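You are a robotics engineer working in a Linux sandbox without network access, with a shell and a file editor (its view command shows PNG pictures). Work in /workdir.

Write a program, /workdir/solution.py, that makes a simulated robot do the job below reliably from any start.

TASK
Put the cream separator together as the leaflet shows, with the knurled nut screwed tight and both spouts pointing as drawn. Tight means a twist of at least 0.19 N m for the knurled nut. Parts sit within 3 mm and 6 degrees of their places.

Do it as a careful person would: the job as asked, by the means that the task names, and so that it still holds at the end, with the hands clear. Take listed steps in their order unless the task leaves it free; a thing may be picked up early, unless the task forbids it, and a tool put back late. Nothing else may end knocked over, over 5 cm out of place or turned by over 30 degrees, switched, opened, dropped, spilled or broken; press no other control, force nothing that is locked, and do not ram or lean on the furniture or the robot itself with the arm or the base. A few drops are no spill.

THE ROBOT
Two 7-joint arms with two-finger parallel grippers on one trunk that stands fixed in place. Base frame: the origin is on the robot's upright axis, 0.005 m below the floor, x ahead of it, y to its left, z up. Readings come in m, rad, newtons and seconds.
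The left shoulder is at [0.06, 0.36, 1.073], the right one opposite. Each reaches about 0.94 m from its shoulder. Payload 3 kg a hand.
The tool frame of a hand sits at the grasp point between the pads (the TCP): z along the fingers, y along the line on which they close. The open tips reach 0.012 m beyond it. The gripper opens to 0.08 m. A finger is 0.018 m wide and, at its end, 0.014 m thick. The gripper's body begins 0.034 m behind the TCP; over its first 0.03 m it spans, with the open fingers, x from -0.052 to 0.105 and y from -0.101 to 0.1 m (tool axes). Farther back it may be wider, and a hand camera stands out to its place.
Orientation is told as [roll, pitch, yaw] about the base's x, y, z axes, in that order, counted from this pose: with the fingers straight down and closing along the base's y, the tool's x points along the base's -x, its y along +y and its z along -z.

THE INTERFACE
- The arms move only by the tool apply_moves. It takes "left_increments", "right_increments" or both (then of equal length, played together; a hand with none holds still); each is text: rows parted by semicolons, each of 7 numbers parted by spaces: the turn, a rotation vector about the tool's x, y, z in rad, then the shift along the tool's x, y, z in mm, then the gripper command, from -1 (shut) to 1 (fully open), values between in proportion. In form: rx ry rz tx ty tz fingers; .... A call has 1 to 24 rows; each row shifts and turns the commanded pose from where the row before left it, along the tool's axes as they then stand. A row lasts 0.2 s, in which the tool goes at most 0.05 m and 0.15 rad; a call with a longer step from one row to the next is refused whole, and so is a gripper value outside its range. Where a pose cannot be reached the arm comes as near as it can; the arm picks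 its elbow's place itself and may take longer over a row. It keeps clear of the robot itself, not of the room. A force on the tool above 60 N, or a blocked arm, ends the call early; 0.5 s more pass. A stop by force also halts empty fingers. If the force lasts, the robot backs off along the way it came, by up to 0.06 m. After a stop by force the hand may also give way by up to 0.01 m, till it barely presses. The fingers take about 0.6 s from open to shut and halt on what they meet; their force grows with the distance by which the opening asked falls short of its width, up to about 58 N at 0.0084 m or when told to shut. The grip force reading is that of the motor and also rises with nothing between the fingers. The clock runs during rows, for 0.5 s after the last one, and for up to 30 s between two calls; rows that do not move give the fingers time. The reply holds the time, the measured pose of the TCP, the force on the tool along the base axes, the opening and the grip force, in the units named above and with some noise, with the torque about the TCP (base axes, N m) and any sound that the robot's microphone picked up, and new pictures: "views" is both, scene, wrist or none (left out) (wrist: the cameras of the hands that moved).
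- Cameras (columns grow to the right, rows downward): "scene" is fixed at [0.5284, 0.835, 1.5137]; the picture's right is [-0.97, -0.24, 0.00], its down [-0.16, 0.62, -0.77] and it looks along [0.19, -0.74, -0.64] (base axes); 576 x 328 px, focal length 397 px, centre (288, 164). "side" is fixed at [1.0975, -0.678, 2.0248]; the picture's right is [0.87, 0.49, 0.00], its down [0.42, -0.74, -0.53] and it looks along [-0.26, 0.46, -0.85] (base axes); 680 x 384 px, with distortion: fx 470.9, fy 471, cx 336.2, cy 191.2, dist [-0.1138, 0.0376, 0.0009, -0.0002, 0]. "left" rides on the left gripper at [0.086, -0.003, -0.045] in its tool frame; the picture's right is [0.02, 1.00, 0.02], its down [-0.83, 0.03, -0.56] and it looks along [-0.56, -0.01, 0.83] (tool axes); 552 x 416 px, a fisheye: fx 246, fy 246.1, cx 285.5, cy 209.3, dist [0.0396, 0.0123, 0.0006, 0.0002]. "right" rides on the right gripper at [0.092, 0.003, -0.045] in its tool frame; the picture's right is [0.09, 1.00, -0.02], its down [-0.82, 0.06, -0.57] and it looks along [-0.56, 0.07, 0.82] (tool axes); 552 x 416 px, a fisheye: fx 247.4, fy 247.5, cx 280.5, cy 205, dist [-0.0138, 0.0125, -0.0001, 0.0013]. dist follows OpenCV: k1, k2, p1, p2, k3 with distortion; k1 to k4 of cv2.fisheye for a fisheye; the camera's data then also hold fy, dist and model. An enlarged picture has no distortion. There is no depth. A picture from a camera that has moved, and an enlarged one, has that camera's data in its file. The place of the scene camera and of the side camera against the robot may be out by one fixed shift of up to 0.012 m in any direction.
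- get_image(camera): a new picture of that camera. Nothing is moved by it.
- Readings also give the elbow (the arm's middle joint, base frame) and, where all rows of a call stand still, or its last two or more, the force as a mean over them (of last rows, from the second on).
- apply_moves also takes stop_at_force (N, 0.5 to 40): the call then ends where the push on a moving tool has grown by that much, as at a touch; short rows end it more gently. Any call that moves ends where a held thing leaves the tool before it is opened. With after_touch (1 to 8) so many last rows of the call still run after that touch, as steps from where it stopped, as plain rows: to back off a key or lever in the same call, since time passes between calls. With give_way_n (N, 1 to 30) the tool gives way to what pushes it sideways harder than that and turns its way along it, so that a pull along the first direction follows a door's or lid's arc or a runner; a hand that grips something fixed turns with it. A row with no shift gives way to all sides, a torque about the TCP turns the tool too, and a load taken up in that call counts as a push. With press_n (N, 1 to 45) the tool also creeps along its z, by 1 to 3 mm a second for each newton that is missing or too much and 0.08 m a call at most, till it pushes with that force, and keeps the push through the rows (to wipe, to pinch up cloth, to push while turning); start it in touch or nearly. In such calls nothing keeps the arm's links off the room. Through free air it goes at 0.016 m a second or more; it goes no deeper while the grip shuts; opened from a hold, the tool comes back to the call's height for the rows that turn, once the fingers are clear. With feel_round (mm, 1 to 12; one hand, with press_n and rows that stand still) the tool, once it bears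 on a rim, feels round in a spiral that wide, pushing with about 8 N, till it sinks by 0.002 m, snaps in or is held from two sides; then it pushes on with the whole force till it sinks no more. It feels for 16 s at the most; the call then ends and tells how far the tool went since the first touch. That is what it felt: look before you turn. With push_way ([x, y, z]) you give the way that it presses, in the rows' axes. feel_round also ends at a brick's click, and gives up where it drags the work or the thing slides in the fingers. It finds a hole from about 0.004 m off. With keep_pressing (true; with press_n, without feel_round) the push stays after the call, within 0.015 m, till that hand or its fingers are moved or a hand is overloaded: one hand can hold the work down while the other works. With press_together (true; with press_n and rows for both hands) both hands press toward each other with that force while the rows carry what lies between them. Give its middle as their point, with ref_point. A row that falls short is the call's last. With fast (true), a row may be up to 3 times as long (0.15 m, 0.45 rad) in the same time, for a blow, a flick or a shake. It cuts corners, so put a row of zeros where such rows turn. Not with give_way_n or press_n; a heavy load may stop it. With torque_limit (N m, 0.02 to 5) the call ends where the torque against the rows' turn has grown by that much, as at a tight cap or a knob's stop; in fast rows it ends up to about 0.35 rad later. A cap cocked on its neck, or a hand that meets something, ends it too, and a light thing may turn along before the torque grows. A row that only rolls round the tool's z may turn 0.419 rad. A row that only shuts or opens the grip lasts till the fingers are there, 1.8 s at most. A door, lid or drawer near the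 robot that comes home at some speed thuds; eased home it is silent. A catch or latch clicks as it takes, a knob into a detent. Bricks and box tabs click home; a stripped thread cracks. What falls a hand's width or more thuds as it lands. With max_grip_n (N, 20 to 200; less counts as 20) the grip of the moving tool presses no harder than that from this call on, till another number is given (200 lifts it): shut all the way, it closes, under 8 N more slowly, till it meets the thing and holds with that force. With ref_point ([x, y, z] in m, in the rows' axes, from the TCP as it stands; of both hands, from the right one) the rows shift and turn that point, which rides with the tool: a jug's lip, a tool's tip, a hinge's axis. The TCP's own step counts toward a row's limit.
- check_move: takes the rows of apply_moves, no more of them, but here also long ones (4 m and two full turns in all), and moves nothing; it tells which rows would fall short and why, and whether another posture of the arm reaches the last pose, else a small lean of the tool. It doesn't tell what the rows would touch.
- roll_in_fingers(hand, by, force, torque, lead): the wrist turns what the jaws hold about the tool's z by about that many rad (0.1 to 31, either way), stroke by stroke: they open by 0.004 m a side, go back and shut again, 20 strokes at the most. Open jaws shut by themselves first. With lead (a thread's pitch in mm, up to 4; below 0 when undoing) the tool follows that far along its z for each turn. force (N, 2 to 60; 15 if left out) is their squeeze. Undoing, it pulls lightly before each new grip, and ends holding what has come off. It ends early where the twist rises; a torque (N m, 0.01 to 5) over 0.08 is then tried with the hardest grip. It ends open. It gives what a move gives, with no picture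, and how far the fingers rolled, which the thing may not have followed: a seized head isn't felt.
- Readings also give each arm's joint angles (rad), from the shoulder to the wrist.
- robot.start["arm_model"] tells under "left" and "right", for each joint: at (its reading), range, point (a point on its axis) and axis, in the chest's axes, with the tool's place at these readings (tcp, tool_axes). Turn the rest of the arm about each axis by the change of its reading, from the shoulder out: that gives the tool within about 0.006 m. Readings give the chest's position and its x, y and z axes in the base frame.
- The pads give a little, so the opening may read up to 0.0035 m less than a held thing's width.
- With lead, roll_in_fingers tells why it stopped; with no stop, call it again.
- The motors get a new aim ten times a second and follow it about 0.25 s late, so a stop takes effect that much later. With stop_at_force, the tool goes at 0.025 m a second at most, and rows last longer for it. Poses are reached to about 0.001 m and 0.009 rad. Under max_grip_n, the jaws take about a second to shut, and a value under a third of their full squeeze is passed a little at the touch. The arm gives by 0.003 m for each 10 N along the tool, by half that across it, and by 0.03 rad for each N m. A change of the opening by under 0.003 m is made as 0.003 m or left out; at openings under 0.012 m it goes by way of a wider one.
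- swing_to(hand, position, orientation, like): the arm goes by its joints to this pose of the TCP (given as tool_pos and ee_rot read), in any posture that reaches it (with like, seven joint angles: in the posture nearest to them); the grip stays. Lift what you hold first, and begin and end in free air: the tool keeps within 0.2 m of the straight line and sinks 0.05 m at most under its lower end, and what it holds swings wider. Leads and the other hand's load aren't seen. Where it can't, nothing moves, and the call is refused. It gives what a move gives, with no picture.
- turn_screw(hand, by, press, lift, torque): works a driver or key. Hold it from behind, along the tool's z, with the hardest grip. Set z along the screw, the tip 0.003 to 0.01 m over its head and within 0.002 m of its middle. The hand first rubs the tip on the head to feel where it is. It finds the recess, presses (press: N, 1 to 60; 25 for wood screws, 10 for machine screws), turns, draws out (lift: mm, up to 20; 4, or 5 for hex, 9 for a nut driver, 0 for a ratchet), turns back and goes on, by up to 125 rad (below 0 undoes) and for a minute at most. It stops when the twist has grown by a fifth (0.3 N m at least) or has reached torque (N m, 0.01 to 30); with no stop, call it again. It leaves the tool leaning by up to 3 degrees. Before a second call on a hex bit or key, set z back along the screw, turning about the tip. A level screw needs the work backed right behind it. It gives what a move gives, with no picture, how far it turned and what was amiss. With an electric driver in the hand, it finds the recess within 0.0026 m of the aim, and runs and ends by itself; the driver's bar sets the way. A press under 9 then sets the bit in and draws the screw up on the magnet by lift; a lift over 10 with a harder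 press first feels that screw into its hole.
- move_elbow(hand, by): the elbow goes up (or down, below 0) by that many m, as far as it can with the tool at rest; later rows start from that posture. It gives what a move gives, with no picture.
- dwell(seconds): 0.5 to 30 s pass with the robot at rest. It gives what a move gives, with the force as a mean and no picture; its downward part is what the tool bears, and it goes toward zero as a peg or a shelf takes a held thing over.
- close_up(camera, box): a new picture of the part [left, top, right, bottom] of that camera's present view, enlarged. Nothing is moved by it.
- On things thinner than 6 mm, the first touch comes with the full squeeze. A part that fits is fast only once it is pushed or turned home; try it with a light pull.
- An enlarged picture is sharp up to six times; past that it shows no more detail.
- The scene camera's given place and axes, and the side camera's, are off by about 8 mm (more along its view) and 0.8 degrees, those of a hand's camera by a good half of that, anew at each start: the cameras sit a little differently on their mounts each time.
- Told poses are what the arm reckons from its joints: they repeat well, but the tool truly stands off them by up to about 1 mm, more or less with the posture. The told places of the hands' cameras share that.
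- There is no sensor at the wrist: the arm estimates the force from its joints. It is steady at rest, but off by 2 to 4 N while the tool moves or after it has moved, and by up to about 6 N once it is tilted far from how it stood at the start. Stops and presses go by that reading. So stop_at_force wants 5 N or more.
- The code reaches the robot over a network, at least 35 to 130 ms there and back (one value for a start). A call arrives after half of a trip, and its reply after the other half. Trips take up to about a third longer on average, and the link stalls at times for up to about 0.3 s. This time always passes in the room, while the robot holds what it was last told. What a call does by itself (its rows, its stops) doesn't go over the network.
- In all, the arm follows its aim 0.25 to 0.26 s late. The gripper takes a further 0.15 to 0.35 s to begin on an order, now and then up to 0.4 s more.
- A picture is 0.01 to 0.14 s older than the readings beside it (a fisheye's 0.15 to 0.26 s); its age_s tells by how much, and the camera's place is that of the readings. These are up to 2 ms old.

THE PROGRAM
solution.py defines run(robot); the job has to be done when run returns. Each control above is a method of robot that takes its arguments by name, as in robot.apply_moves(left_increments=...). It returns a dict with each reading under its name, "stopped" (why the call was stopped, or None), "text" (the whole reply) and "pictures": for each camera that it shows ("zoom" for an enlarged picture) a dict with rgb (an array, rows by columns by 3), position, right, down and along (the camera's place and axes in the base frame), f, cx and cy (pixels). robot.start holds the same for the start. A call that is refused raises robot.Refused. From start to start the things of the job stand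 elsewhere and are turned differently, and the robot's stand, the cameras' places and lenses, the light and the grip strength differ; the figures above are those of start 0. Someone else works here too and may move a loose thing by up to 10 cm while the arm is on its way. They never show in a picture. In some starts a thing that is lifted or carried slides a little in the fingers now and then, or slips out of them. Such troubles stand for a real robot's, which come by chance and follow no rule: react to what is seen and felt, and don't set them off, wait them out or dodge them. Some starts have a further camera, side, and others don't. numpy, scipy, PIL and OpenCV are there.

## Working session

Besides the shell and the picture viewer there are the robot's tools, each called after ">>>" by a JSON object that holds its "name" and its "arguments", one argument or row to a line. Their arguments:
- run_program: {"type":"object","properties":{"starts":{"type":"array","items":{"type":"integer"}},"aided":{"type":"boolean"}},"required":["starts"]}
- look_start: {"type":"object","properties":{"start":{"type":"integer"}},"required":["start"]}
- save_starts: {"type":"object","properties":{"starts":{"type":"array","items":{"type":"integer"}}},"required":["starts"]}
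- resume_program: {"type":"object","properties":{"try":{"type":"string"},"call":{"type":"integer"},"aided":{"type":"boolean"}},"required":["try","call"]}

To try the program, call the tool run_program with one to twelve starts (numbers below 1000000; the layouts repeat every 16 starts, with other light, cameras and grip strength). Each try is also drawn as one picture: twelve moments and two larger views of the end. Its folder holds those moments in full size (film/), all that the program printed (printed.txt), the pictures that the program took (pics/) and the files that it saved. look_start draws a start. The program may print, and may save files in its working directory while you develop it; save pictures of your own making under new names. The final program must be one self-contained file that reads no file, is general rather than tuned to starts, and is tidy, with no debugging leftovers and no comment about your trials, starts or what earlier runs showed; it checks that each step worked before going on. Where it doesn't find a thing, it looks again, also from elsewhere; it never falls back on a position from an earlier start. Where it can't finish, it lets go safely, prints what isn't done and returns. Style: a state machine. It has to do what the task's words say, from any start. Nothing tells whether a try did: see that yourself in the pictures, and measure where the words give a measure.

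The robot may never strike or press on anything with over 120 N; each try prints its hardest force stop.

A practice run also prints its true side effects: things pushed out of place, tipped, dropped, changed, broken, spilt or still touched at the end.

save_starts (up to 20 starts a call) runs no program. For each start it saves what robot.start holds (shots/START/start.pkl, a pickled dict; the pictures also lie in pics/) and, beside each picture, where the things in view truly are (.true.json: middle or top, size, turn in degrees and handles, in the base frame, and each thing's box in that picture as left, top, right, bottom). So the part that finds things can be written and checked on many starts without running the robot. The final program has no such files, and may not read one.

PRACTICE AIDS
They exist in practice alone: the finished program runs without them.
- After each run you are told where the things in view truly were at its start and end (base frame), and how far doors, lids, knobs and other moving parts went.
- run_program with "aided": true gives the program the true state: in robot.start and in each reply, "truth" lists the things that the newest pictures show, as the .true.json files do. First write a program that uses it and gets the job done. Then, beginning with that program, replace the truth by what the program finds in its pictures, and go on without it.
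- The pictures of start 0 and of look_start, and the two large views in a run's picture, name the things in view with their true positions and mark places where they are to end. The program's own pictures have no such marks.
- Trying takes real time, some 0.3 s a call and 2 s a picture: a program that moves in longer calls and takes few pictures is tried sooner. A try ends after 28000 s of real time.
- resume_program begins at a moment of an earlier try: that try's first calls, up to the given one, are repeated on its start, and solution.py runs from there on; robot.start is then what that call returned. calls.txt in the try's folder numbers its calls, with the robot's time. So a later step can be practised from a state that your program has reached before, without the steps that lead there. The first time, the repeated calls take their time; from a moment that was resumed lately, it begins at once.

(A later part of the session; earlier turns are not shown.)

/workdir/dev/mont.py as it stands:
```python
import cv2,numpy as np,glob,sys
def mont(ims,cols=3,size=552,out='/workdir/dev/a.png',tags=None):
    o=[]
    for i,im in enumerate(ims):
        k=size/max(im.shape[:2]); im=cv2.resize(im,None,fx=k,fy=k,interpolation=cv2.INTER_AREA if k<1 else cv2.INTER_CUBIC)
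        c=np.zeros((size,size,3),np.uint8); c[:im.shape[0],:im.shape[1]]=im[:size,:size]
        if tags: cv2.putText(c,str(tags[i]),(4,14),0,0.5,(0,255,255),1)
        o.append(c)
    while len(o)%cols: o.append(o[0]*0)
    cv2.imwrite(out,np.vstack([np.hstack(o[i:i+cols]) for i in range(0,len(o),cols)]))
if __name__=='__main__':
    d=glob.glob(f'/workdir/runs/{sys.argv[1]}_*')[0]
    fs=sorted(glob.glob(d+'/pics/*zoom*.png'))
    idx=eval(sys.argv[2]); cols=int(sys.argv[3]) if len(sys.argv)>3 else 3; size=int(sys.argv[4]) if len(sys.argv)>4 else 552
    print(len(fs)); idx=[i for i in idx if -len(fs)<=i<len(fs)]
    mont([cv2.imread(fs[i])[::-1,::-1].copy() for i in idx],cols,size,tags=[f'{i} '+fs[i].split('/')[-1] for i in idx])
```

>>> {"name": "run_program", "arguments": {
  "starts": [100,105]
}}

```text
start 100: the program ran to its end; ended at 4899 s after 1612 calls; force stops 2, the hardest at 60 N; side effects: none; picture: runs/095_start100/film.png
truly, at the start (base frame, m): bowl bottom middle [0.802, -0.149, 0.766], turned -74.0 degrees; rubber ring middle [0.659, -0.235, 0.751]; cone disc middle [0.592, -0.162, 0.756], turned -86.0 degrees; cone disc middle [0.59, -0.233, 0.756], turned 134.0 degrees; cone disc middle [0.589, -0.305, 0.756], turned 61.0 degrees; cone disc middle [0.587, -0.376, 0.756], turned 67.0 degrees; top disc middle [0.661, -0.164, 0.763], turned -118.0 degrees; bowl hood middle [0.596, -0.041, 0.754], turned -68.0 degrees; milk spout middle [0.864, -0.318, 0.755], turned -55.0 degrees; cream spout middle [0.645, 0.304, 0.748], turned 57.0 degrees; float chamber middle [0.786, 0.108, 0.753], turned -65.0 degrees; float middle [0.67, 0.102, 0.745], turned -91.0 degrees; milk tank middle [0.783, 0.289, 0.768], turned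 -94.0 degrees; tap plug middle [0.659, -0.359, 0.779], turned 159.0 degrees; knurled nut middle [0.647, -0.301, 0.746], turned -72.0 degrees; drying board middle [0.624, -0.27, 0.748], turned -91.0 degrees
truly, at the end (base frame, m): bowl bottom middle [0.724, -0.035, 0.834], turned -102.0 degrees; rubber ring middle [0.724, -0.035, 0.809]; cone disc middle [0.724, -0.035, 0.821], turned 149.0 degrees; cone disc middle [0.724, -0.035, 0.825], turned 89.0 degrees; cone disc middle [0.724, -0.035, 0.829], turned 89.0 degrees; top disc middle [0.724, -0.035, 0.839], turned -121.0 degrees; milk spout middle [0.711, -0.007, 0.818], turned 116.0 degrees; cream spout middle [0.707, -0.062, 0.854], turned -124.0 degrees; float chamber middle [0.724, -0.035, 0.888], turned -80.0 degrees; float middle [0.725, -0.035, 0.893], turned 71.0 degrees; milk tank middle [0.724, -0.035, 0.941], turned -124.0 degrees; tap plug middle [0.62, 0.14, 0.77], turned 119.0 degrees; knurled nut middle [0.724, -0.035, 0.864], turned 168.0 degrees
take: the rubber ring didn't come up with the hand
carry: the right arm didn't get there (stopped in row 5 (right hand): the held thing left the tool; the commanded pose is now the measured one)
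take: the tap plug isn't between the fingers
hand_over: the right arm didn't get there (stopped in row 1 (right hand): the held thing left the tool; the commanded pose is now the measured one)
look_for: the tap plug wasn't found
look_for: the tap plug wasn't found
look_for: the tap plug wasn't found
look_for: the tap plug wasn't found
take: the hand met something on its way to the tap plug
look_for: the tap plug wasn't found
look_for: the tap plug wasn't found
look_for: the tap plug wasn't found
take: the hand met something on its way to the tap plug
Not done: the tap plug wasn't seen to sit as drawn.
done 14, real 6623 s

start 105: the program ran to its end; ended at 1096 s after 484 calls; force stops 2, the hardest at 63 N; side effects: none; picture: runs/095_start105/film.png
truly, at the start (base frame, m): bowl bottom middle [0.849, -0.038, 0.774], turned -94.0 degrees; rubber ring middle [0.688, -0.114, 0.758]; cone disc middle [0.613, -0.05, 0.764], turned -71.0 degrees; cone disc middle [0.62, -0.123, 0.764], turned 57.0 degrees; cone disc middle [0.626, -0.196, 0.764], turned 57.0 degrees; cone disc middle [0.633, -0.27, 0.764], turned 153.0 degrees; top disc middle [0.684, -0.043, 0.77], turned -72.0 degrees; bowl hood middle [0.621, 0.169, 0.762], turned -90.0 degrees; milk spout middle [0.834, -0.167, 0.763], turned 152.0 degrees; cream spout middle [0.578, 0.435, 0.755], turned -94.0 degrees; float chamber middle [0.839, 0.165, 0.76], turned -107.0 degrees; float middle [0.643, 0.307, 0.752], turned -88.0 degrees; milk tank middle [0.765, 0.454, 0.776], turned -83.0 degrees; tap plug middle [0.701, -0.283, 0.788], turned 149.0 degrees; knurled nut middle [0.702, -0.174, 0.753], turned 42.0 degrees; drying board middle [0.658, -0.157, 0.756], turned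 -85.0 degrees
truly, at the end (base frame, m): bowl bottom middle [0.715, 0.095, 0.845], turned -92.0 degrees; rubber ring middle [0.715, 0.094, 0.818]; cone disc middle [0.715, 0.096, 0.826], turned -66.0 degrees; cone disc middle [0.715, 0.096, 0.831], turned 84.0 degrees; cone disc middle [0.715, 0.096, 0.835], turned 84.0 degrees; cone disc middle [0.715, 0.096, 0.839], turned 174.0 degrees; top disc middle [0.715, 0.096, 0.85], turned -66.0 degrees; bowl hood middle [0.715, 0.096, 0.845], turned -91.0 degrees; milk spout middle [0.834, -0.167, 0.763], turned 152.0 degrees; cream spout middle [0.578, 0.435, 0.755], turned -94.0 degrees; float chamber middle [0.839, 0.165, 0.76], turned -107.0 degrees; float middle [0.643, 0.307, 0.752], turned -88.0 degrees; milk tank middle [0.765, 0.454, 0.776], turned -83.0 degrees; tap plug middle [0.704, -0.281, 0.788], turned 150.0 degrees; knurled nut middle [0.88, 0.031, 0.743], turned -160.0 degrees
lower: the knurled nut didn't go down onto its seat
lower: the knurled nut didn't go down onto its seat
lower: the right arm was stopped on its way
set_down: there is no free spot for the knurled nut
lower: the knurled nut didn't go down onto its seat
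lower: the right arm was stopped on its way
set_down: there is no free spot for the knurled nut
lower: the knurled nut didn't go down onto its seat
lower: the knurled nut didn't go down onto its seat
set_down: there is no free spot for the knurled nut
check: the knurled nut isn't seen on its seat
draw_near: the knurled nut can't be reached
draw_near: the knurled nut can't be reached
Not done: the knurled nut wasn't seen to sit as drawn.
Not done: the milk spout wasn't seen to sit as drawn.
Not done: the cream spout wasn't seen to sit as drawn.
Not done: the float chamber wasn't seen to sit as drawn.
Not done: the float wasn't seen to sit as drawn.
Not done: the milk tank wasn't seen to sit as drawn.
Not done: the tap plug wasn't seen to sit as drawn.
done 8, real 3992 s
```

```bash
cd /workdir/dev && ls /workdir/runs/095_start105/ | head -20; cat lg.py; python3 lg.py 095_start105 "approach top disc" 90 | cut -c1-150
```

```text
calls.txt
film
film.png
joints.pkl
log.txt
pics
printed.txt
snaps.pkl
solution.py
views.pkl
"""lg.py RUN FROM_PATTERN [lines] : condensed log"""
import sys,re
L=open(f'/workdir/runs/{sys.argv[1]}/log.txt').read().split('\n')
i=next((i for i,l in enumerate(L) if re.search(sys.argv[2],l)),0); out=[]
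for l in L[i:]:
    l=re.sub(r' +',' ',l).replace("{'stop_at_force': 6.0}",'feel').replace("{'stop_at_force': 8}",'feel8').replace("{'max_grip_n': 200}",'jaw').replace('TRUE-seen','T')
    l=re.sub(r", 'push_way': \[[^]]*\]",'',l).replace("{'stop_at_force': 6}",'feel').replace("{'stop_at_force': 25}",'rise').replace("{'max_grip_n': 40}",'jaw40')
    l=re.sub(r'stopped in row \d+ \(\w+ hand\): ','',l)
    m=re.match(r' fit(#\d+) \d ([a-z ]+).* m(-?[\d.]+)',l)
    if m and out and out[-1][0]==m.group(1,2):
        if float(m[3])>=out[-1][1] or ' 2 ' in l[:14]: out[-1]=(m.group(1,2),float(m[3]),l)
        continue
    out.append((m.group(1,2) if m else None,float(m[3]) if m else 0,l))
for o in out[:int(sys.argv[3]) if len(sys.argv)>3 else 60]: print(o[2][:200])
@234 t450 r485/323MB approach top disc right
 fit#239 1 top disc [688. -40.5 755.8] h0.0 t0.0 m0.77 
 fit#241 2 top disc [688. -40.7 755.7] h0.0 t0.0 m0.74 
@241 t468 r497/323MB take top disc left
 #244 feel8 [687.6 -39.7 785.2] F [0.7, 0.0, -0.9] Tz 0.11 o 0.0435 0.0 
 #245 jaw40 [687.5 -40. 785.2] F [0.7, -0.3, -0.8] Tz 0.12 o 0.0249 44.5 
 #246 rise [687.7 -40.6 815.5] F [0.0, 0.1, -2.5] Tz 0.01 o 0.0249 43.7 
@246 t477 r504/323MB carry top disc left
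@247 t480 r507/323MB line_up top disc left
 fit#248 1 top disc [715.8 96.9 905.1] h7.1 t0.2 m0.78 
 fit#249 1 bowl bottom [714.7 97. 808.6] h7.4 t0.0 m0.57 
 in hand: shift [-0.6 0.3 0.1] turn [ 0. -0.1 0.1]
@249 t480 r510/323MB lower top disc left
 #253 feel [714.5 97. 864.7] F [1.2, 0.3, 1.5] Tz 0.11 o 0.0249 43.9 touch
@253 t488 r529/323MB let_go top disc left
 #254 jaw [713.5 97.4 864.7] F [0.6, -0.2, 1.4] Tz 0.12 o 0.0399 0.1 
 #255 rise [713.9 97. 913.9] F [2.1, 0.2, -4.5] Tz 0.01 o 0.0399 0.1 
@255 t492 r534/323MB check top disc left
 fit#257 1 top disc [715. 96.6 835. ] h3.7 t0.3 m0.70 
@257 t494 r537/323MB choose bowl hood left
 grip bowl hood left yaw 170 lean 0.00 reach 0.203 room 0.012
@257 t494 r537/323MB approach bowl hood left
 fit#259 1 bowl hood [621.9 169.6 738.3] h15.0 t0.0 m0.77 
 fit#261 2 bowl hood [621.4 169.7 737. ] h15.0 t0.0 m0.64 
@261 t502 r545/323MB take bowl hood left
 #267 feel8 [621.2 169.6 783.5] F [-0.2, 1.5, -0.6] Tz 0.06 o 0.0519 0.0 
 #268 jaw40 [621.1 169.5 783.6] F [-0.3, 1.5, -0.7] Tz 0.06 o 0.0345 44.0 
 #269 rise [621.3 169.5 813.9] F [0.2, 0.7, -2.5] Tz 0.02 o 0.0345 44.3 
@269 t514 r553/323MB carry bowl hood left
@270 t516 r556/323MB line_up bowl hood left
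 fit#271 1 bowl hood [714.4 95.1 905.3] h8.0 t0.5 m0.72 
 fit#272 1 bowl bottom [715.4 96.5 808.6] h7.4 t0.0 m0.51 
 in hand: shift [ 0.1 0.2 -0.6] turn [ 0. -0.3 -0.9]
@272 t516 r559/323MB lower bowl hood left
 #275 feel [715.7 96.3 866. ] F [0.5, -0.3, 0.2] Tz 0.09 o 0.0345 43.8 touch
@275 t524 r581/323MB let_go bowl hood left
 #276 jaw [715.6 96.4 866. ] F [0.7, -0.4, -0.3] Tz 0.08 o 0.0474 0.1 
 #277 rise [715.5 96.7 915.6] F [0.2, 1.4, -2.9] Tz 0.04 o 0.0474 0.0 
@277 t528 r614/323MB check bowl hood left
 #280 swing_to {'hand': 'left', 'position': [0.42, 0.52, 1.17], 'orientation': [0.0, 0.0, 0.0], 'like': [-0.4, -0.5, 0.0, 2.3, 0.0, 1.3, -0.4]} [ 420.
 fit#282 1 bowl hood [715.7 97.5 821.3] h6.4 t0.8 m0.84 
 fit#284 2 bowl hood [715.5 96.6 819.7] h2.6 t0.7 m0.51 
@284 t548 r628/323MB choose knurled nut left
 grip knurled nut right yaw -55 lean 0.07 reach 0.129 room 0.010
@284 t548 r629/323MB approach knurled nut left
 fit#287 1 knurled nut [ 706.2 -172.6 747.6] h0.0 t0.0 m0.56 
 fit#289 2 knurled nut [ 706.2 -172.7 747.7] h0.0 t0.0 m0.49 
@289 t561 r639/323MB take knurled nut right
 #292 feel8 [ 706.1 -172.9 762.9] F [-0.3, 1.3, -0.3] Tz 0.14 o 0.0489 0.2 
 #293 jaw40 [ 706. -173. 762.8] F [-0.3, 1.1, -0.4] Tz 0.15 o 0.0321 43.8 
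 #294 rise [ 706.3 -172.3 792.7] F [1.0, 0.4, -0.9] Tz 0.1 o 0.0321 44.1 
@294 t569 r644/323MB carry knurled nut right
@295 t572 r648/323MB line_up knurled nut right
 fit#296 1 knurled nut [708. 93.2 919.2] h68.1 t17.4 m0.63 
 fit#297 1 bowl bottom [715.4 95. 808.6] h7.4 t0.0 m0.71 
 in hand: shift [ 5.9 -0.3 -14.1] turn [-0.1 17.2 0.4]
@297 t572 r651/323MB lower knurled nut right
 #303 feel [722. 97.9 890.2] F [-1.3, 0.3, 0.8] Tz 0.0 o 0.0315 40.3 touch
 #304 {'stop_at_force': 12} [723.1 97.9 890.1] F [0.4, 1.7, 0.8] Tz 0.0 o 0.0315 40.9 touch
 #305 {'press_n': 10, 'feel_round': 3} [722. 99.6 889.8] F [-0.5, -2.5, 7.3] Tz 0.11 o 0.0312 39.3 the right tool went since the first touch: [-0.0007
 #307 {'stop_at_force': 12} [722.1 100. 889.6] F [0.6, -0.4, 0.4] Tz 0.09 o 0.0312 39.3 touch
 #308 {'press_n': 10, 'feel_round': 3} [723. 99.4 889.6] F [1.0, -0.9, 5.3] Tz -0.04 o 0.0309 39.2 the right tool went since the first touch: [0.0007,
PRINT lower: the knurled nut didn't go down onto its seat
@310 t622 r1323/323MB recover knurled nut right
 #311 rise [721.9 99.6 966.8] F [0.2, 0.5, -2.0] Tz 0.03 o 0.0309 39.0 
@311 t625 r1372/323MB carry knurled nut right
@312 t628 r1374/323MB line_up knurled nut right
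 fit#313 1 knurled nut [715.2 95.1 901.9] h21.3 t2.6 m0.39 
 fit#314 1 bowl bottom [714.8 95.1 808.6] h7.4 t0.0 m0.70 
 in hand: shift [ 6.2 0. -12. ] turn [ 1.2 19.2 1.4]
@314 t628 r1378/323MB lower knurled nut right
 #320 feel [719.3 91.9 890. ] F [0.9, 0.8, 1.0] Tz 0.07 o 0.0309 38.4 touch
 #321 {'stop_at_force': 12} [719.7 92.2 890. ] F [0.3, 2.1, 1.7] Tz -0.05 o 0.0309 37.7 touch
 #322 {'press_n': 10, 'feel_round': 3} [717.6 94. 889.6] F [-0.4, 0.7, 5.9] Tz 0.01 o 0.0309 38.7 the right tool went since the first touch: [-0.0013,
 #324 {'stop_at_force': 12} [717.2 94.2 889.7] F [-0.5, 0.0, 1.7] Tz 0.0 o 0.0306 37.7 touch
 #325 {'press_n': 10, 'feel_round': 3} [719.4 94.5 889.3] F [-0.2, -0.5, 7.7] Tz 0.24 o 0.0306 37.2 the right tool went since the first touch: [0.0021
PRINT lower: the knurled nut didn't go down onto its seat
@327 t677 r1971/323MB recover knurled nut right
 #328 rise [718.5 93.5 968.2] F [-1.1, 0.4, -1.3] Tz 0.1 o 0.0306 37.5 
@328 t681 r2038/323MB carry knurled nut right
@329 t682 r2064/323MB line_up knurled nut right
 fit#330 1 knurled nut [711.1 96.5 917.2] h20.3 t8.3 m0.42 
 fit#331 1 bowl bottom [714.6 95.3 808.6] h7.4 t0.0 m0.77 
 in hand: shift [ 6.2 0. -25.7] turn [-2.7 12.2 4.6]
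@331 t682 r2072/323MB lower knurled nut right
 #335 {} [725.2 92.6 888.3] F [-0.8, 0.9, 2.8] Tz 0.12 o 0.0309 38.0 the force on the tool passed its limit at 62 N (the readings are from after the s
PRINT lower: the right arm was stopped on its way
@335 t689 r2160/323MB recover knurled nut right
 #336 rise [725.9 93.2 967.4] F [-0.2, 0.3, -1.0] Tz 0.02 o 0.0306 38.0 
@336 t693 r2204/323MB set_down knurled nut right
```

```bash
cd /workdir/dev && python3 show.py 095_start105 "[289,296,313,330]" 4 400 && cp a.png b.png && python3 show.py 095_start105 "[289,296,313,330]" 4 400 raw && python3 -c "
import cv2,numpy as np
cv2.imwrite('a.png',np.vstack([cv2.imread('b.png'),cv2.imread('a.png')]))"; grep -n '"knurled nut"' -B3 -A8 src/20_shapes.py; grep -n "class Hold" -A12 src/20_shapes.py; grep -n "def lying" -A6 src/20_shapes.py
```

```text
166-               (15, 33), (26, 17)],
167-              [circle(18, 50), circle(10.3, 50), circle(29, 18), circle(18, 34)],
168-              (14, 50), [Hold(35.5, 36), lying(9, 58), upturned(12, 58)]),
169:        Shape("knurled nut", "yellow", [(10.2, 0), (16.8, 0), (16.8, 12), (10.2, 12)],
170-              [circle(10.2, 12), circle(16.8, 12), circle(16.8, 0)],
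171-              (13.5, 12), [Hold(2, 33.6), lying(1, 33.6)]),
172-        Shape("milk spout", "blue",
173-              [(54.8, 0), (57.5, 0), *milk_lip, (49.2, 44), (54, 44), (54, 14), (38, 33), (35, 31),
174-               (54.8, 8)],
175-              [*milk_rim, circle(38, 33), circle(35, 31), circle(57.5, 0), *channel(35)],
176-              (53, 50), [Hold(41.5, 8.5, 53.2), skirt], [((57, -11, 16), (125, 11, 26))],
177-              period=2 * np.pi, rim=milk_lip[-1]),
41:class Hold:
42-    """Where the fingers take a part."""
43-    z: float                        # the fingertips' place along its axis
44-    width: float
45-    radius: float = 0.0             # above 0: too wide for the jaws, taken by its wall
46-    angle: float = 0.0              # from where the hand comes: 0 is from the part's top
47-
48-
49-def lying(z, width):
50-    return Hold(z, width, 0.0, np.pi / 2)
51-
52-
53-def upturned(z, width, radius=0.0):
49:def lying(z, width):
50-    return Hold(z, width, 0.0, np.pi / 2)
51-
52-
53-def upturned(z, width, radius=0.0):
54-    return Hold(z, width, radius, np.pi)
55-
```

View /workdir/dev/a.png

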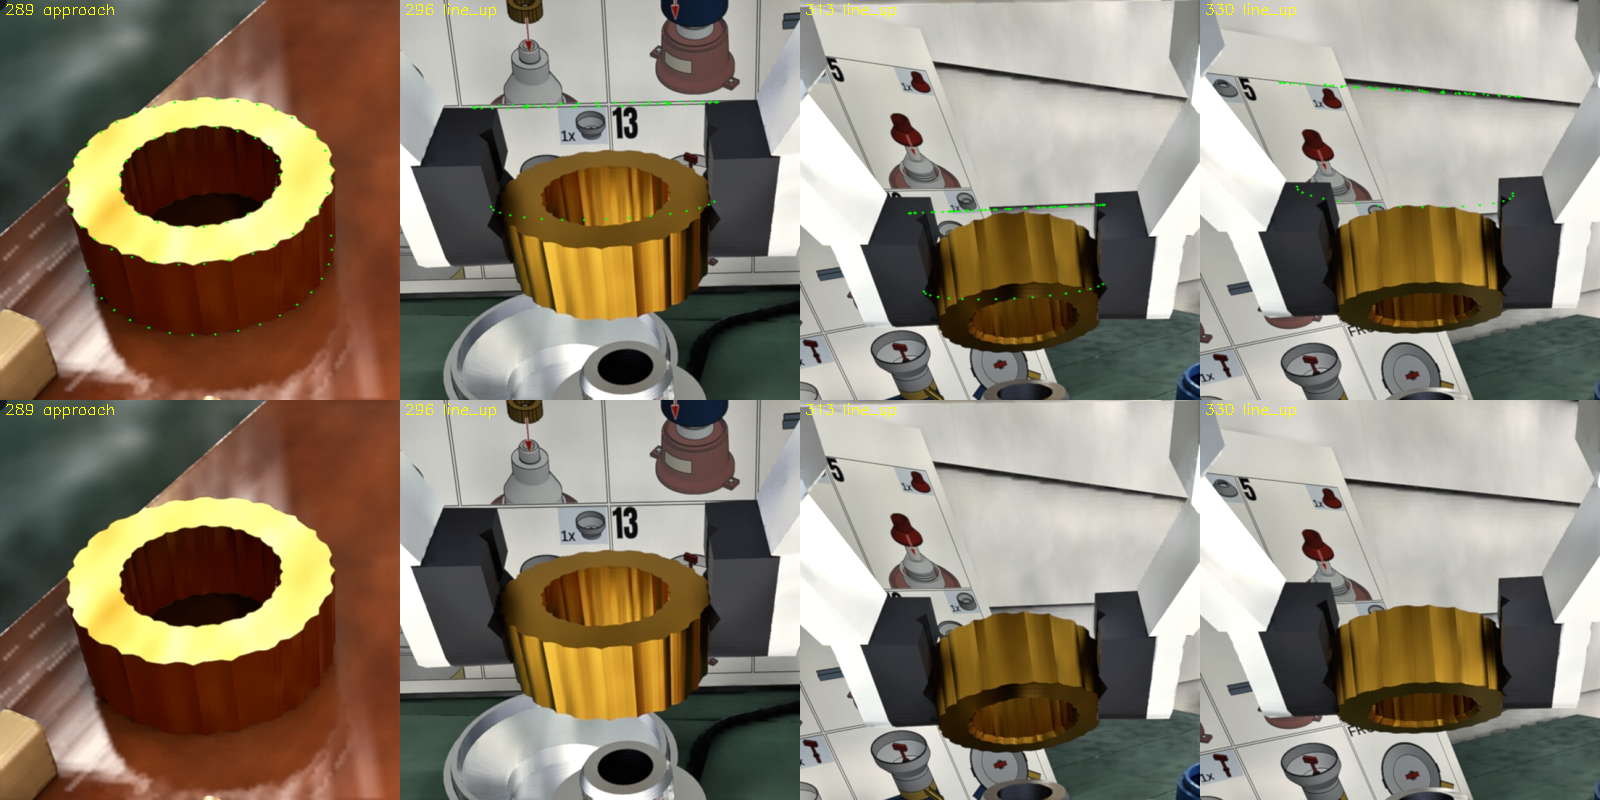

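```bash
cd /workdir/dev && python3 lg.py 095_start100 "choose tap plug" 400 | grep -v "^ fit.* 1 tap" | cut -c1-140 | head -100
```

```text
@420 t838 r1747/318MB choose tap plug left
 grip tap plug right yaw -21 lean 0.00 reach 0.201 room 0.043
@420 t838 r1747/318MB approach tap plug left
 fit#426 2 tap plug [ 658.6 -360.1 740.7] h158.9 t0.0 m0.72 
@426 t851 r1760/318MB take tap plug right
 #429 feel8 [ 658. -359.9 814.1] F [1.7, 0.1, 1.7] Tz -0.02 o 0.027 0.1 
 #430 jaw [ 659. -359.6 814.3] F [1.3, 0.5, 1.0] Tz -0.07 o 0.0104 66.1 
 #431 rise [ 658.6 -360.7 843.7] F [1.2, 1.2, -2.6] Tz -0.1 o 0.0104 66.2 
@431 t858 r1767/318MB carry tap plug right
 #432 {} [ 674.7 -282.7 852.6] F [2.0, 0.1, -0.5] Tz 0.01 o 0.0 50.0 the held thing left the tool; the commanded pose is now the measured on
PRINT carry: the right arm didn't get there (the held thing left the tool; the commanded pose is now the measured one)
@432 t860 r1769/318MB recover tap plug right
 #434 rise [ 674.3 -281.7 932.8] F [2.6, -0.1, -1.0] Tz -0.17 o 0.027 0.1 
@434 t865 r1773/318MB look_for tap plug right
 locate#442 193 first 0.00 tap plug [ 624.2 -294. 746.5] h127.9 t81.8 m0.55 
 tap plug [ 624.2 -294. 746.5] h127.9 t81.8 m0.55 
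@442 t882 r1804/318MB choose tap plug right
 grip tap plug right yaw 37 lean 0.01 reach 0.188 room 0.006
@442 t882 r1804/318MB approach tap plug right
 fit#446 2 tap plug [ 624.2 -293.3 745.7] h128.1 t81.8 m0.39 
@446 t898 r1817/318MB take tap plug right
 #449 feel8 [ 655.2 -270.1 761. ] F [1.8, -0.5, 1.2] Tz -0.11 o 0.0249 0.0 touch
 #450 feel8 [ 654.8 -270.1 760.9] F [-0.5, 1.0, 6.6] Tz -0.07 o 0.0252 1.3 
 #451 jaw [ 654.4 -270.2 761.5] F [1.2, -0.5, 1.5] Tz -0.06 o 0.0217 1.1 the force on the tool passed its limit at 60 N (the readings are fr
PRINT take: the tap plug isn't between the fingers
@451 t906 r1823/318MB recover tap plug right
 #453 rise [ 655.1 -269.5 840.8] F [1.8, 0.9, -1.8] Tz -0.21 o 0.0249 0.0 
@453 t910 r1827/318MB look_for tap plug right
 locate#461 193 first 0.00 tap plug [ 623.5 -293. 746.2] h127.0 t81.8 m0.51 
 tap plug [ 623.5 -293. 746.2] h127.0 t81.8 m0.51 
@461 t928 r1859/318MB choose tap plug right
 grip tap plug right yaw 37 lean 0.01 reach 0.189 room 0.006
@461 t928 r1859/318MB approach tap plug right
 fit#465 2 tap plug [ 623.9 -293.1 745.8] h126.9 t81.8 m0.49 
@465 t944 r1872/318MB take tap plug right
 #468 feel8 [ 654.6 -269.8 760.7] F [-0.6, 0.1, 5.0] Tz 0.01 o 0.0246 0.3 
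 #469 jaw [ 654.6 -269.1 763.1] F [3.1, 0.2, 1.3] Tz -0.11 o 0.0087 11.6 the force on the tool passed its limit at 60 N (the readings are fr
 #470 rise [ 654.4 -269.5 791.8] F [2.1, 1.1, -2.2] Tz -0.15 o 0.007 66.5 
@470 t952 r1879/318MB carry tap plug right
@470 t952 r1879/318MB hand_over tap plug right
 #471 {} [ 654.5 -269.5 791.7] F [2.0, 1.1, -2.0] Tz -0.15 o 0.0 49.9 the held thing left the tool; the commanded pose is now the measured o
PRINT hand_over: the right arm didn't get there (the held thing left the tool; the commanded pose is now the measured one)
@471 t952 r1880/318MB recover tap plug right
 #473 rise [ 655.2 -270.2 871.5] F [0.5, -1.0, -0.8] Tz 0.02 o 0.0249 0.0 
@473 t957 r1884/318MB survey tap plug right
 locate#495 1 first 0.56 tap plug [ 668.3 -241. 771.9] h85.8 t1.2 m0.12 
 locate#499 1 first 0.54 tap plug [ 582.1 -379.1 734.4] h-169.8 t1.7 m0.15 
 locate#503 1 first 0.49 tap plug [ 582.7 -378. 733.1] h178.6 t0.5 m0.19 
 locate#507 1 first 0.49 tap plug [ 666.8 -240.5 773.8] h-92.1 t2.1 m0.11 
 locate#511 1 first 0.43 tap plug [ 575.9 -410.4 746.3] h107.6 t1.3 m0.09 
 locate#515 1 first 0.40 tap plug [ 687.1 -242.5 694. ] h-88.7 t2.5 m0.09 
 locate#519 1 first 0.40 tap plug [ 673.3 -257.4 727.3] h87.8 t2.0 m0.15 
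 locate#523 1 first 0.40 tap plug [ 581.7 -306.7 739.6] h85.5 t3.9 m0.17 
 locate#527 1 first 0.40 tap plug [ 546.5 -241.8 762.6] h-95.5 t1.6 m0.15 
 locate#531 1 first 0.40 tap plug [ 590.3 -308.3 727.8] h-92.2 t1.5 m0.13 
 locate#535 1 first 0.40 tap plug [ 649.8 -196.1 778.7] h86.5 t4.0 m0.17 
 locate#539 1 first 0.39 tap plug [ 545. -241.4 765.4] h88.1 t2.6 m0.19 
 locate#543 1 first 0.39 tap plug [ 572.8 -345.4 755.8] h145.1 t1.8 m0.11 
 locate#547 1 first 0.39 tap plug [ 677.8 -243.7 763. ] h89.0 t2.8 m0.19 
 locate#551 1 first 0.37 tap plug [ 588. -309.4 730.6] h-98.2 t1.0 m0.13 
 locate#555 1 first 0.36 tap plug [ 547.4 -225.9 758.4] h-90.9 t4.2 m0.22 
 locate#559 1 first 0.36 tap plug [ 540.6 -293.3 776.2] h94.2 t0.8 m0.13 
 locate#563 1 first 0.36 tap plug [ 561.1 -369.3 729.5] h89.3 t2.4 m0.12 
@563 t1190 r2152/318MB choose tap plug right
@563 t1190 r2152/318MB look_for tap plug right
 locate#571 193 first 0.00 tap plug [ 649.3 -205.7 744.6] h179.9 t93.7 m0.28 
 locate#575 193 first 0.00 tap plug [ 629.7 -263.7 764.1] h107.9 t111.9 m0.25 
 locate#579 193 first 0.00 tap plug [ 685.3 -338. 737.5] h-170.3 t93.5 m0.27 
 locate#583 193 first 0.00 tap plug [ 644.8 -162. 779.4] h-92.6 t135.5 m0.18 
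 locate#587 193 first 0.00 tap plug [ 603.3 -133.3 663.6] h178.6 t1.6 m0.26 
 locate#591 193 first 0.00 tap plug [ 611.9 -389.6 667.8] h-1.6 t14.2 m0.26 
 locate#597 193 first 0.00 tap plug [ 657.4 -305.3 759.7] h76.9 t121.2 m0.26 
 locate#601 193 first 0.00 tap plug [ 570.2 -336.7 822.8] h163.4 t151.3 m0.20 
 locate#607 193 first 0.00 tap plug [ 657.7 -305.3 758.5] h-17.6 t116.9 m0.30 
 locate#613 193 first 0.00 tap plug [ 657.5 -305.1 760. ] h77.6 t121.2 m0.29 
 #625 swing_to {'hand': 'right', 'position': [0.42, -0.52, 1.17], 'orientation': [0.0, 0.0, 0.0], 'like': [-0.4, -0.5, 0.0, 2.3, 0.0, 1.3, -
PRINT look_for: the tap plug wasn't found
 tap plug [ 623.8 -292.8 778.6] h127.3 t81.7 m0.51 
@642 t1483 r2523/318MB recover tap plug left
 #644 rise [ 766.6 481.7 1076.6] F [0.3, 1.4, -0.5] Tz -0.09 o 0.08 0.1 
@644 t1486 r2525/318MB look_for tap plug left
 locate#653 193 first 0.00 tap plug [ 647.8 -296.1 735.8] h-170.0 t87.7 m0.24 
 locate#657 193 first 0.00 tap plug [ 637.9 -263.6 752.6] h165.1 t100.6 m0.20 
 locate#661 193 first 0.00 tap plug [ 720.7 -343.1 671.8] h-88.1 t28.9 m0.28 
 locate#665 193 first 0.00 tap plug [ 666.3 -160.4 755.6] h95.0 t45.1 m0.21 
 locate#669 193 first 0.00 tap plug [ 588.9 -164.5 773.4] h32.3 t150.0 m0.21 
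 locate#673 193 first 0.00 tap plug [ 610.9 -390.9 664.8] h-1.7 t14.6 m0.27 
 locate#681 193 first 0.00 tap plug [ 657.4 -305.3 759.4] h85.1 t117.2 m0.29 
 locate#699 8 first 0.55 tap plug [726.6 -87.4 765.7] h49.7 t3.0 m0.20 
PRINT look_for: the tap plug wasn't found
 tap plug [ 623.8 -292.8 778.6] h127.3 t81.7 m0.51 
@714 t1742 r2837/318MB recover tap plug left
 #716 rise [ 756.5 457.8 1077.5] F [0.5, 2.1, 0.7] Tz -0.18 o 0.08 0.0 
@716 t1745 r2838/318MB look_for tap plug left
 locate#725 193 first 0.00 tap plug [ 659.3 -310.6 776.4] h101.8 t135.0 m0.22 
 locate#729 193 first 0.00 tap plug [ 645.6 -266.6 744.6] h69.7 t99.6 m0.30 
 locate#733 193 first 0.00 tap plug [ 654.1 -377. 790.9] h-91.8 t150.2 m0.20 
 locate#737 193 first 0.00 tap plug [ 644.3 -162.8 776.9] h87.4 t135.1 m0.15 
 locate#741 193 first 0.00 tap plug [ 589.7 -164.8 773.5] h-16.3 t151.9 m0.20 
 locate#745 193 first 0.00 tap plug [ 610.9 -385.5 669.5] h-1.8 t17.6 m0.29 
```

View /workdir/runs/095_start100/film.png

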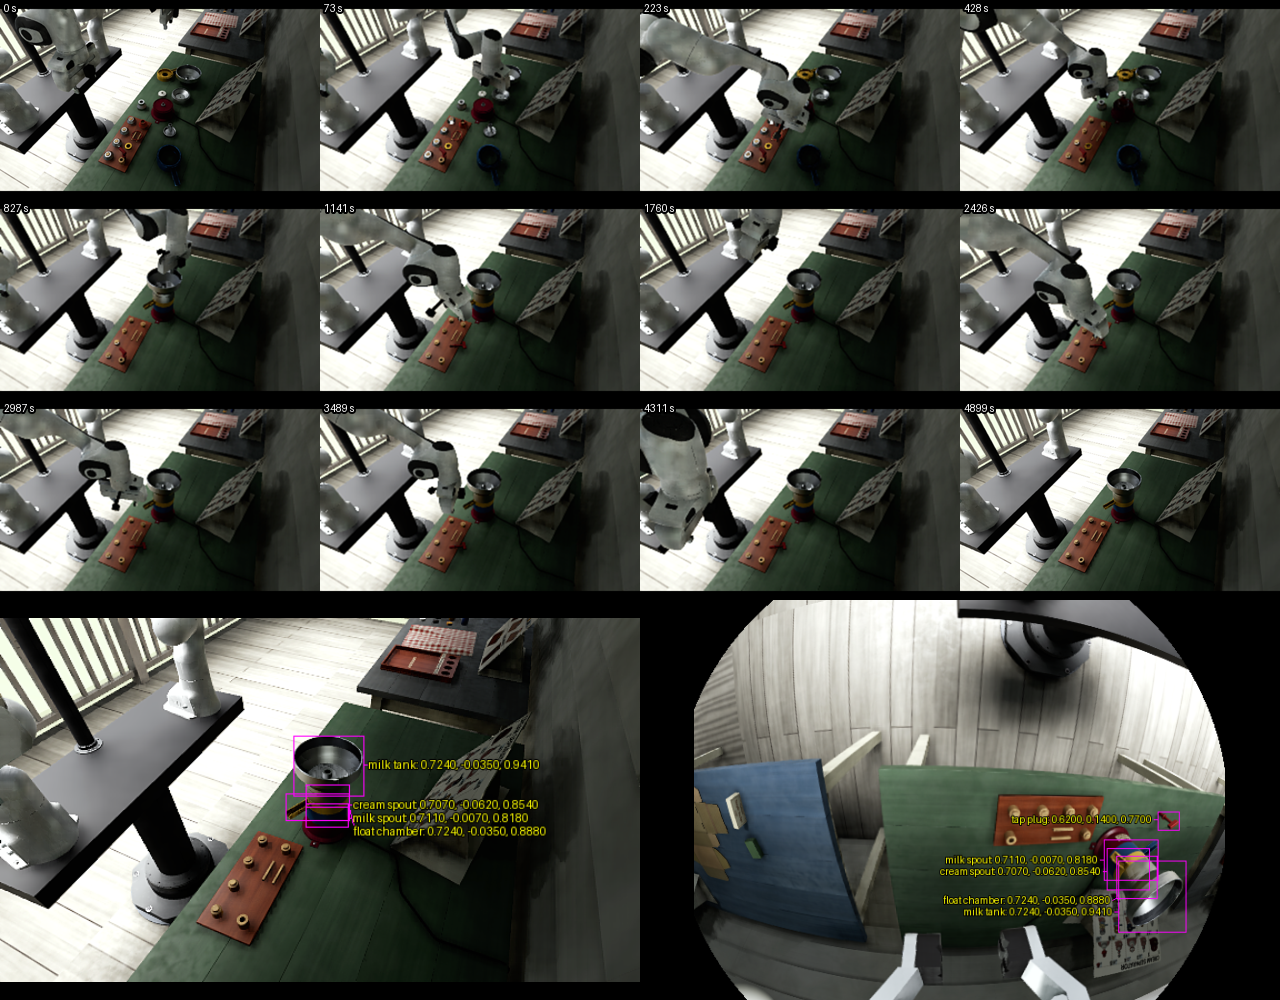

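```bash
cd /workdir/dev && python3 lg.py 095_start100 "^@716" 4000 | grep -v "^ fit.* 1 tap\|swing_to\| rise \|recover" | awk '!/locate/ || /m0\.[3-9]/' | cut -c1-140 | tail -95
```

```text
@716 t1745 r2838/318MB look_for tap plug left
 locate#729 193 first 0.00 tap plug [ 645.6 -266.6 744.6] h69.7 t99.6 m0.30 
 locate#761 193 first 0.00 tap plug [ 677.4 -205.3 733.7] h176.1 t88.9 m0.31 
 locate#783 8 first 0.58 tap plug [ 733.1 -256.3 669.8] h-54.7 t15.8 m0.46 
PRINT look_for: the tap plug wasn't found
 tap plug [ 623.8 -292.8 778.6] h127.3 t81.7 m0.51 
@798 t2038 r3170/318MB survey tap plug left
@883 t2257 r3391/318MB choose tap plug right
@883 t2257 r3391/318MB look_for tap plug right
PRINT look_for: the tap plug wasn't found
 tap plug [ 623.8 -292.8 778.6] h127.3 t81.7 m0.51 
@958 t2520 r3695/318MB look_for tap plug left
 locate#993 193 first 0.00 tap plug [ 657.1 -301.6 752. ] h122.6 t104.8 m0.30 
 locate#1003 193 first 0.00 tap plug [ 656.8 -305.5 758. ] h122.3 t106.0 m0.32 
 locate#1009 193 first 0.00 tap plug [ 658.3 -306.5 759.5] h128.4 t117.9 m0.32 
 tap plug [ 656.8 -305.5 758. ] h122.3 t106.0 m0.32 
@1040 t2834 r4097/318MB choose tap plug left
 grip tap plug right yaw 30 lean 0.28 reach 0.103 room -0.000
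@1040 t2834 r4097/318MB approach tap plug left
 fit#1045 2 tap plug [ 656.2 -304.5 758. ] h121.8 t106.0 m0.20 
@1045 t2847 r4106/318MB take tap plug right
 #1047 feel8 [ 691.5 -283.6 759.1] F [0.5, -0.9, 1.3] Tz -0.11 o 0.0249 0.1 touch
 #1048 feel8 [ 691.4 -283.8 759.1] F [-0.2, -0.6, 1.5] Tz -0.09 o 0.0249 0.2 touch
PRINT take: the hand met something on its way to the tap plug
@1050 t2857 r4112/318MB look_for tap plug right
 locate#1086 193 first 0.00 tap plug [ 736.1 -252.5 690.5] h126.7 t28.4 m0.32 
 locate#1108 8 first 0.65 tap plug [ 725.6 -255.7 679.7] h-52.0 t16.0 m0.41 
PRINT look_for: the tap plug wasn't found
 tap plug [ 656.2 -304.5 758. ] h121.8 t106.0 m0.32 
@1121 t3145 r4457/318MB survey tap plug left
@1214 t3404 r4740/318MB choose tap plug right
@1214 t3404 r4740/318MB look_for tap plug right
 locate#1258 193 first 0.00 tap plug [ 659.8 -310.9 758.8] h-5.0 t121.0 m0.33 
 locate#1264 193 first 0.00 tap plug [ 657.5 -306.5 751. ] h121.9 t103.0 m0.30 
PRINT look_for: the tap plug wasn't found
 tap plug [ 656.2 -304.5 758. ] h121.8 t106.0 m0.32 
@1297 t3747 r5168/318MB look_for tap plug left
 locate#1338 193 first 0.00 tap plug [ 659.6 -310.7 758. ] h-7.6 t119.1 m0.30 
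PRINT look_for: the tap plug wasn't found
 tap plug [ 656.2 -304.5 758. ] h121.8 t106.0 m0.32 
@1369 t4049 r5548/318MB look_for tap plug left
 locate#1410 193 first 0.00 tap plug [ 657.5 -308.9 754. ] h-54.6 t103.8 m0.39 
 tap plug [ 657.5 -308.9 754. ] h-54.6 t103.8 m0.39 
@1453 t4384 r5986/318MB choose tap plug left
 grip tap plug right yaw 35 lean 0.24 reach 0.112 room -0.002
@1453 t4384 r5986/318MB approach tap plug left
 fit#1458 2 tap plug [ 659. -309.3 754.4] h-53.4 t103.8 m0.38 
@1458 t4397 r5998/318MB take tap plug right
 #1462 feel8 [ 691.9 -285.6 761. ] F [0.3, -0.3, 1.1] Tz -0.11 o 0.0249 0.0 touch
 #1463 feel8 [ 692. -285.8 760.9] F [0.1, -1.4, 1.6] Tz -0.11 o 0.0249 0.1 touch
PRINT take: the hand met something on its way to the tap plug
@1465 t4409 r6009/318MB survey tap plug right
@1551 t4648 r6302/318MB choose tap plug right
@1551 t4648 r6302/318MB look_for tap plug right
 locate#1587 193 first 0.00 tap plug [ 660.8 -317.3 756.6] h130.6 t104.8 m0.57 
 tap plug [ 660.8 -317.3 756.6] h130.6 t104.8 m0.57 
@1587 t4831 r6555/318MB choose tap plug right
 grip tap plug right yaw 41 lean 0.26 reach 0.112 room -0.000
@1587 t4831 r6555/318MB approach tap plug right
 fit#1591 2 tap plug [ 660.3 -317.8 757.9] h130.6 t104.8 m0.52 
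@1591 t4848 r6568/318MB take tap plug right
 #1594 feel8 [ 691.6 -291.2 754.5] F [1.4, -1.5, 1.9] Tz -0.03 o 0.0249 0.0 
 #1595 jaw [ 691.5 -290.4 754.5] F [2.4, -1.5, 3.2] Tz -0.13 o 0.0078 66.1 
@1596 t4856 r6575/318MB carry tap plug right
@1596 t4856 r6575/318MB hand_over tap plug right
 #1603 {'stop_at_force': 12} [ 559.1 26. 1161.4] F [0.2, 2.9, 1.5] Tz -0.03 o 0.0278 0.0 
 #1604 jaw [ 559. 26.1 1161.5] F [0.2, 2.8, 2.0] Tz -0.06 o 0.0104 66.3 
@1607 t4884 r6610/318MB carry tap plug left
@1607 t4884 r6610/318MB set_down tap plug left
 #1609 feel [620.8 140.3 804.2] F [-0.9, 0.1, -0.3] Tz 0.12 o 0.0104 66.1 touch
 #1610 jaw [620.8 140.3 804.2] F [-0.9, 0.2, -0.1] Tz 0.11 o 0.0273 0.1 
@1611 t4894 r6620/318MB finish tap plug left
PRINT Not done: the tap plug wasn't seen to sit as drawn.
```

```bash
cd /workdir/dev && python3 show.py 095_start100 "[440,442,446,465,605,607,611,613]" 4 400
```

```text
(no output)
```

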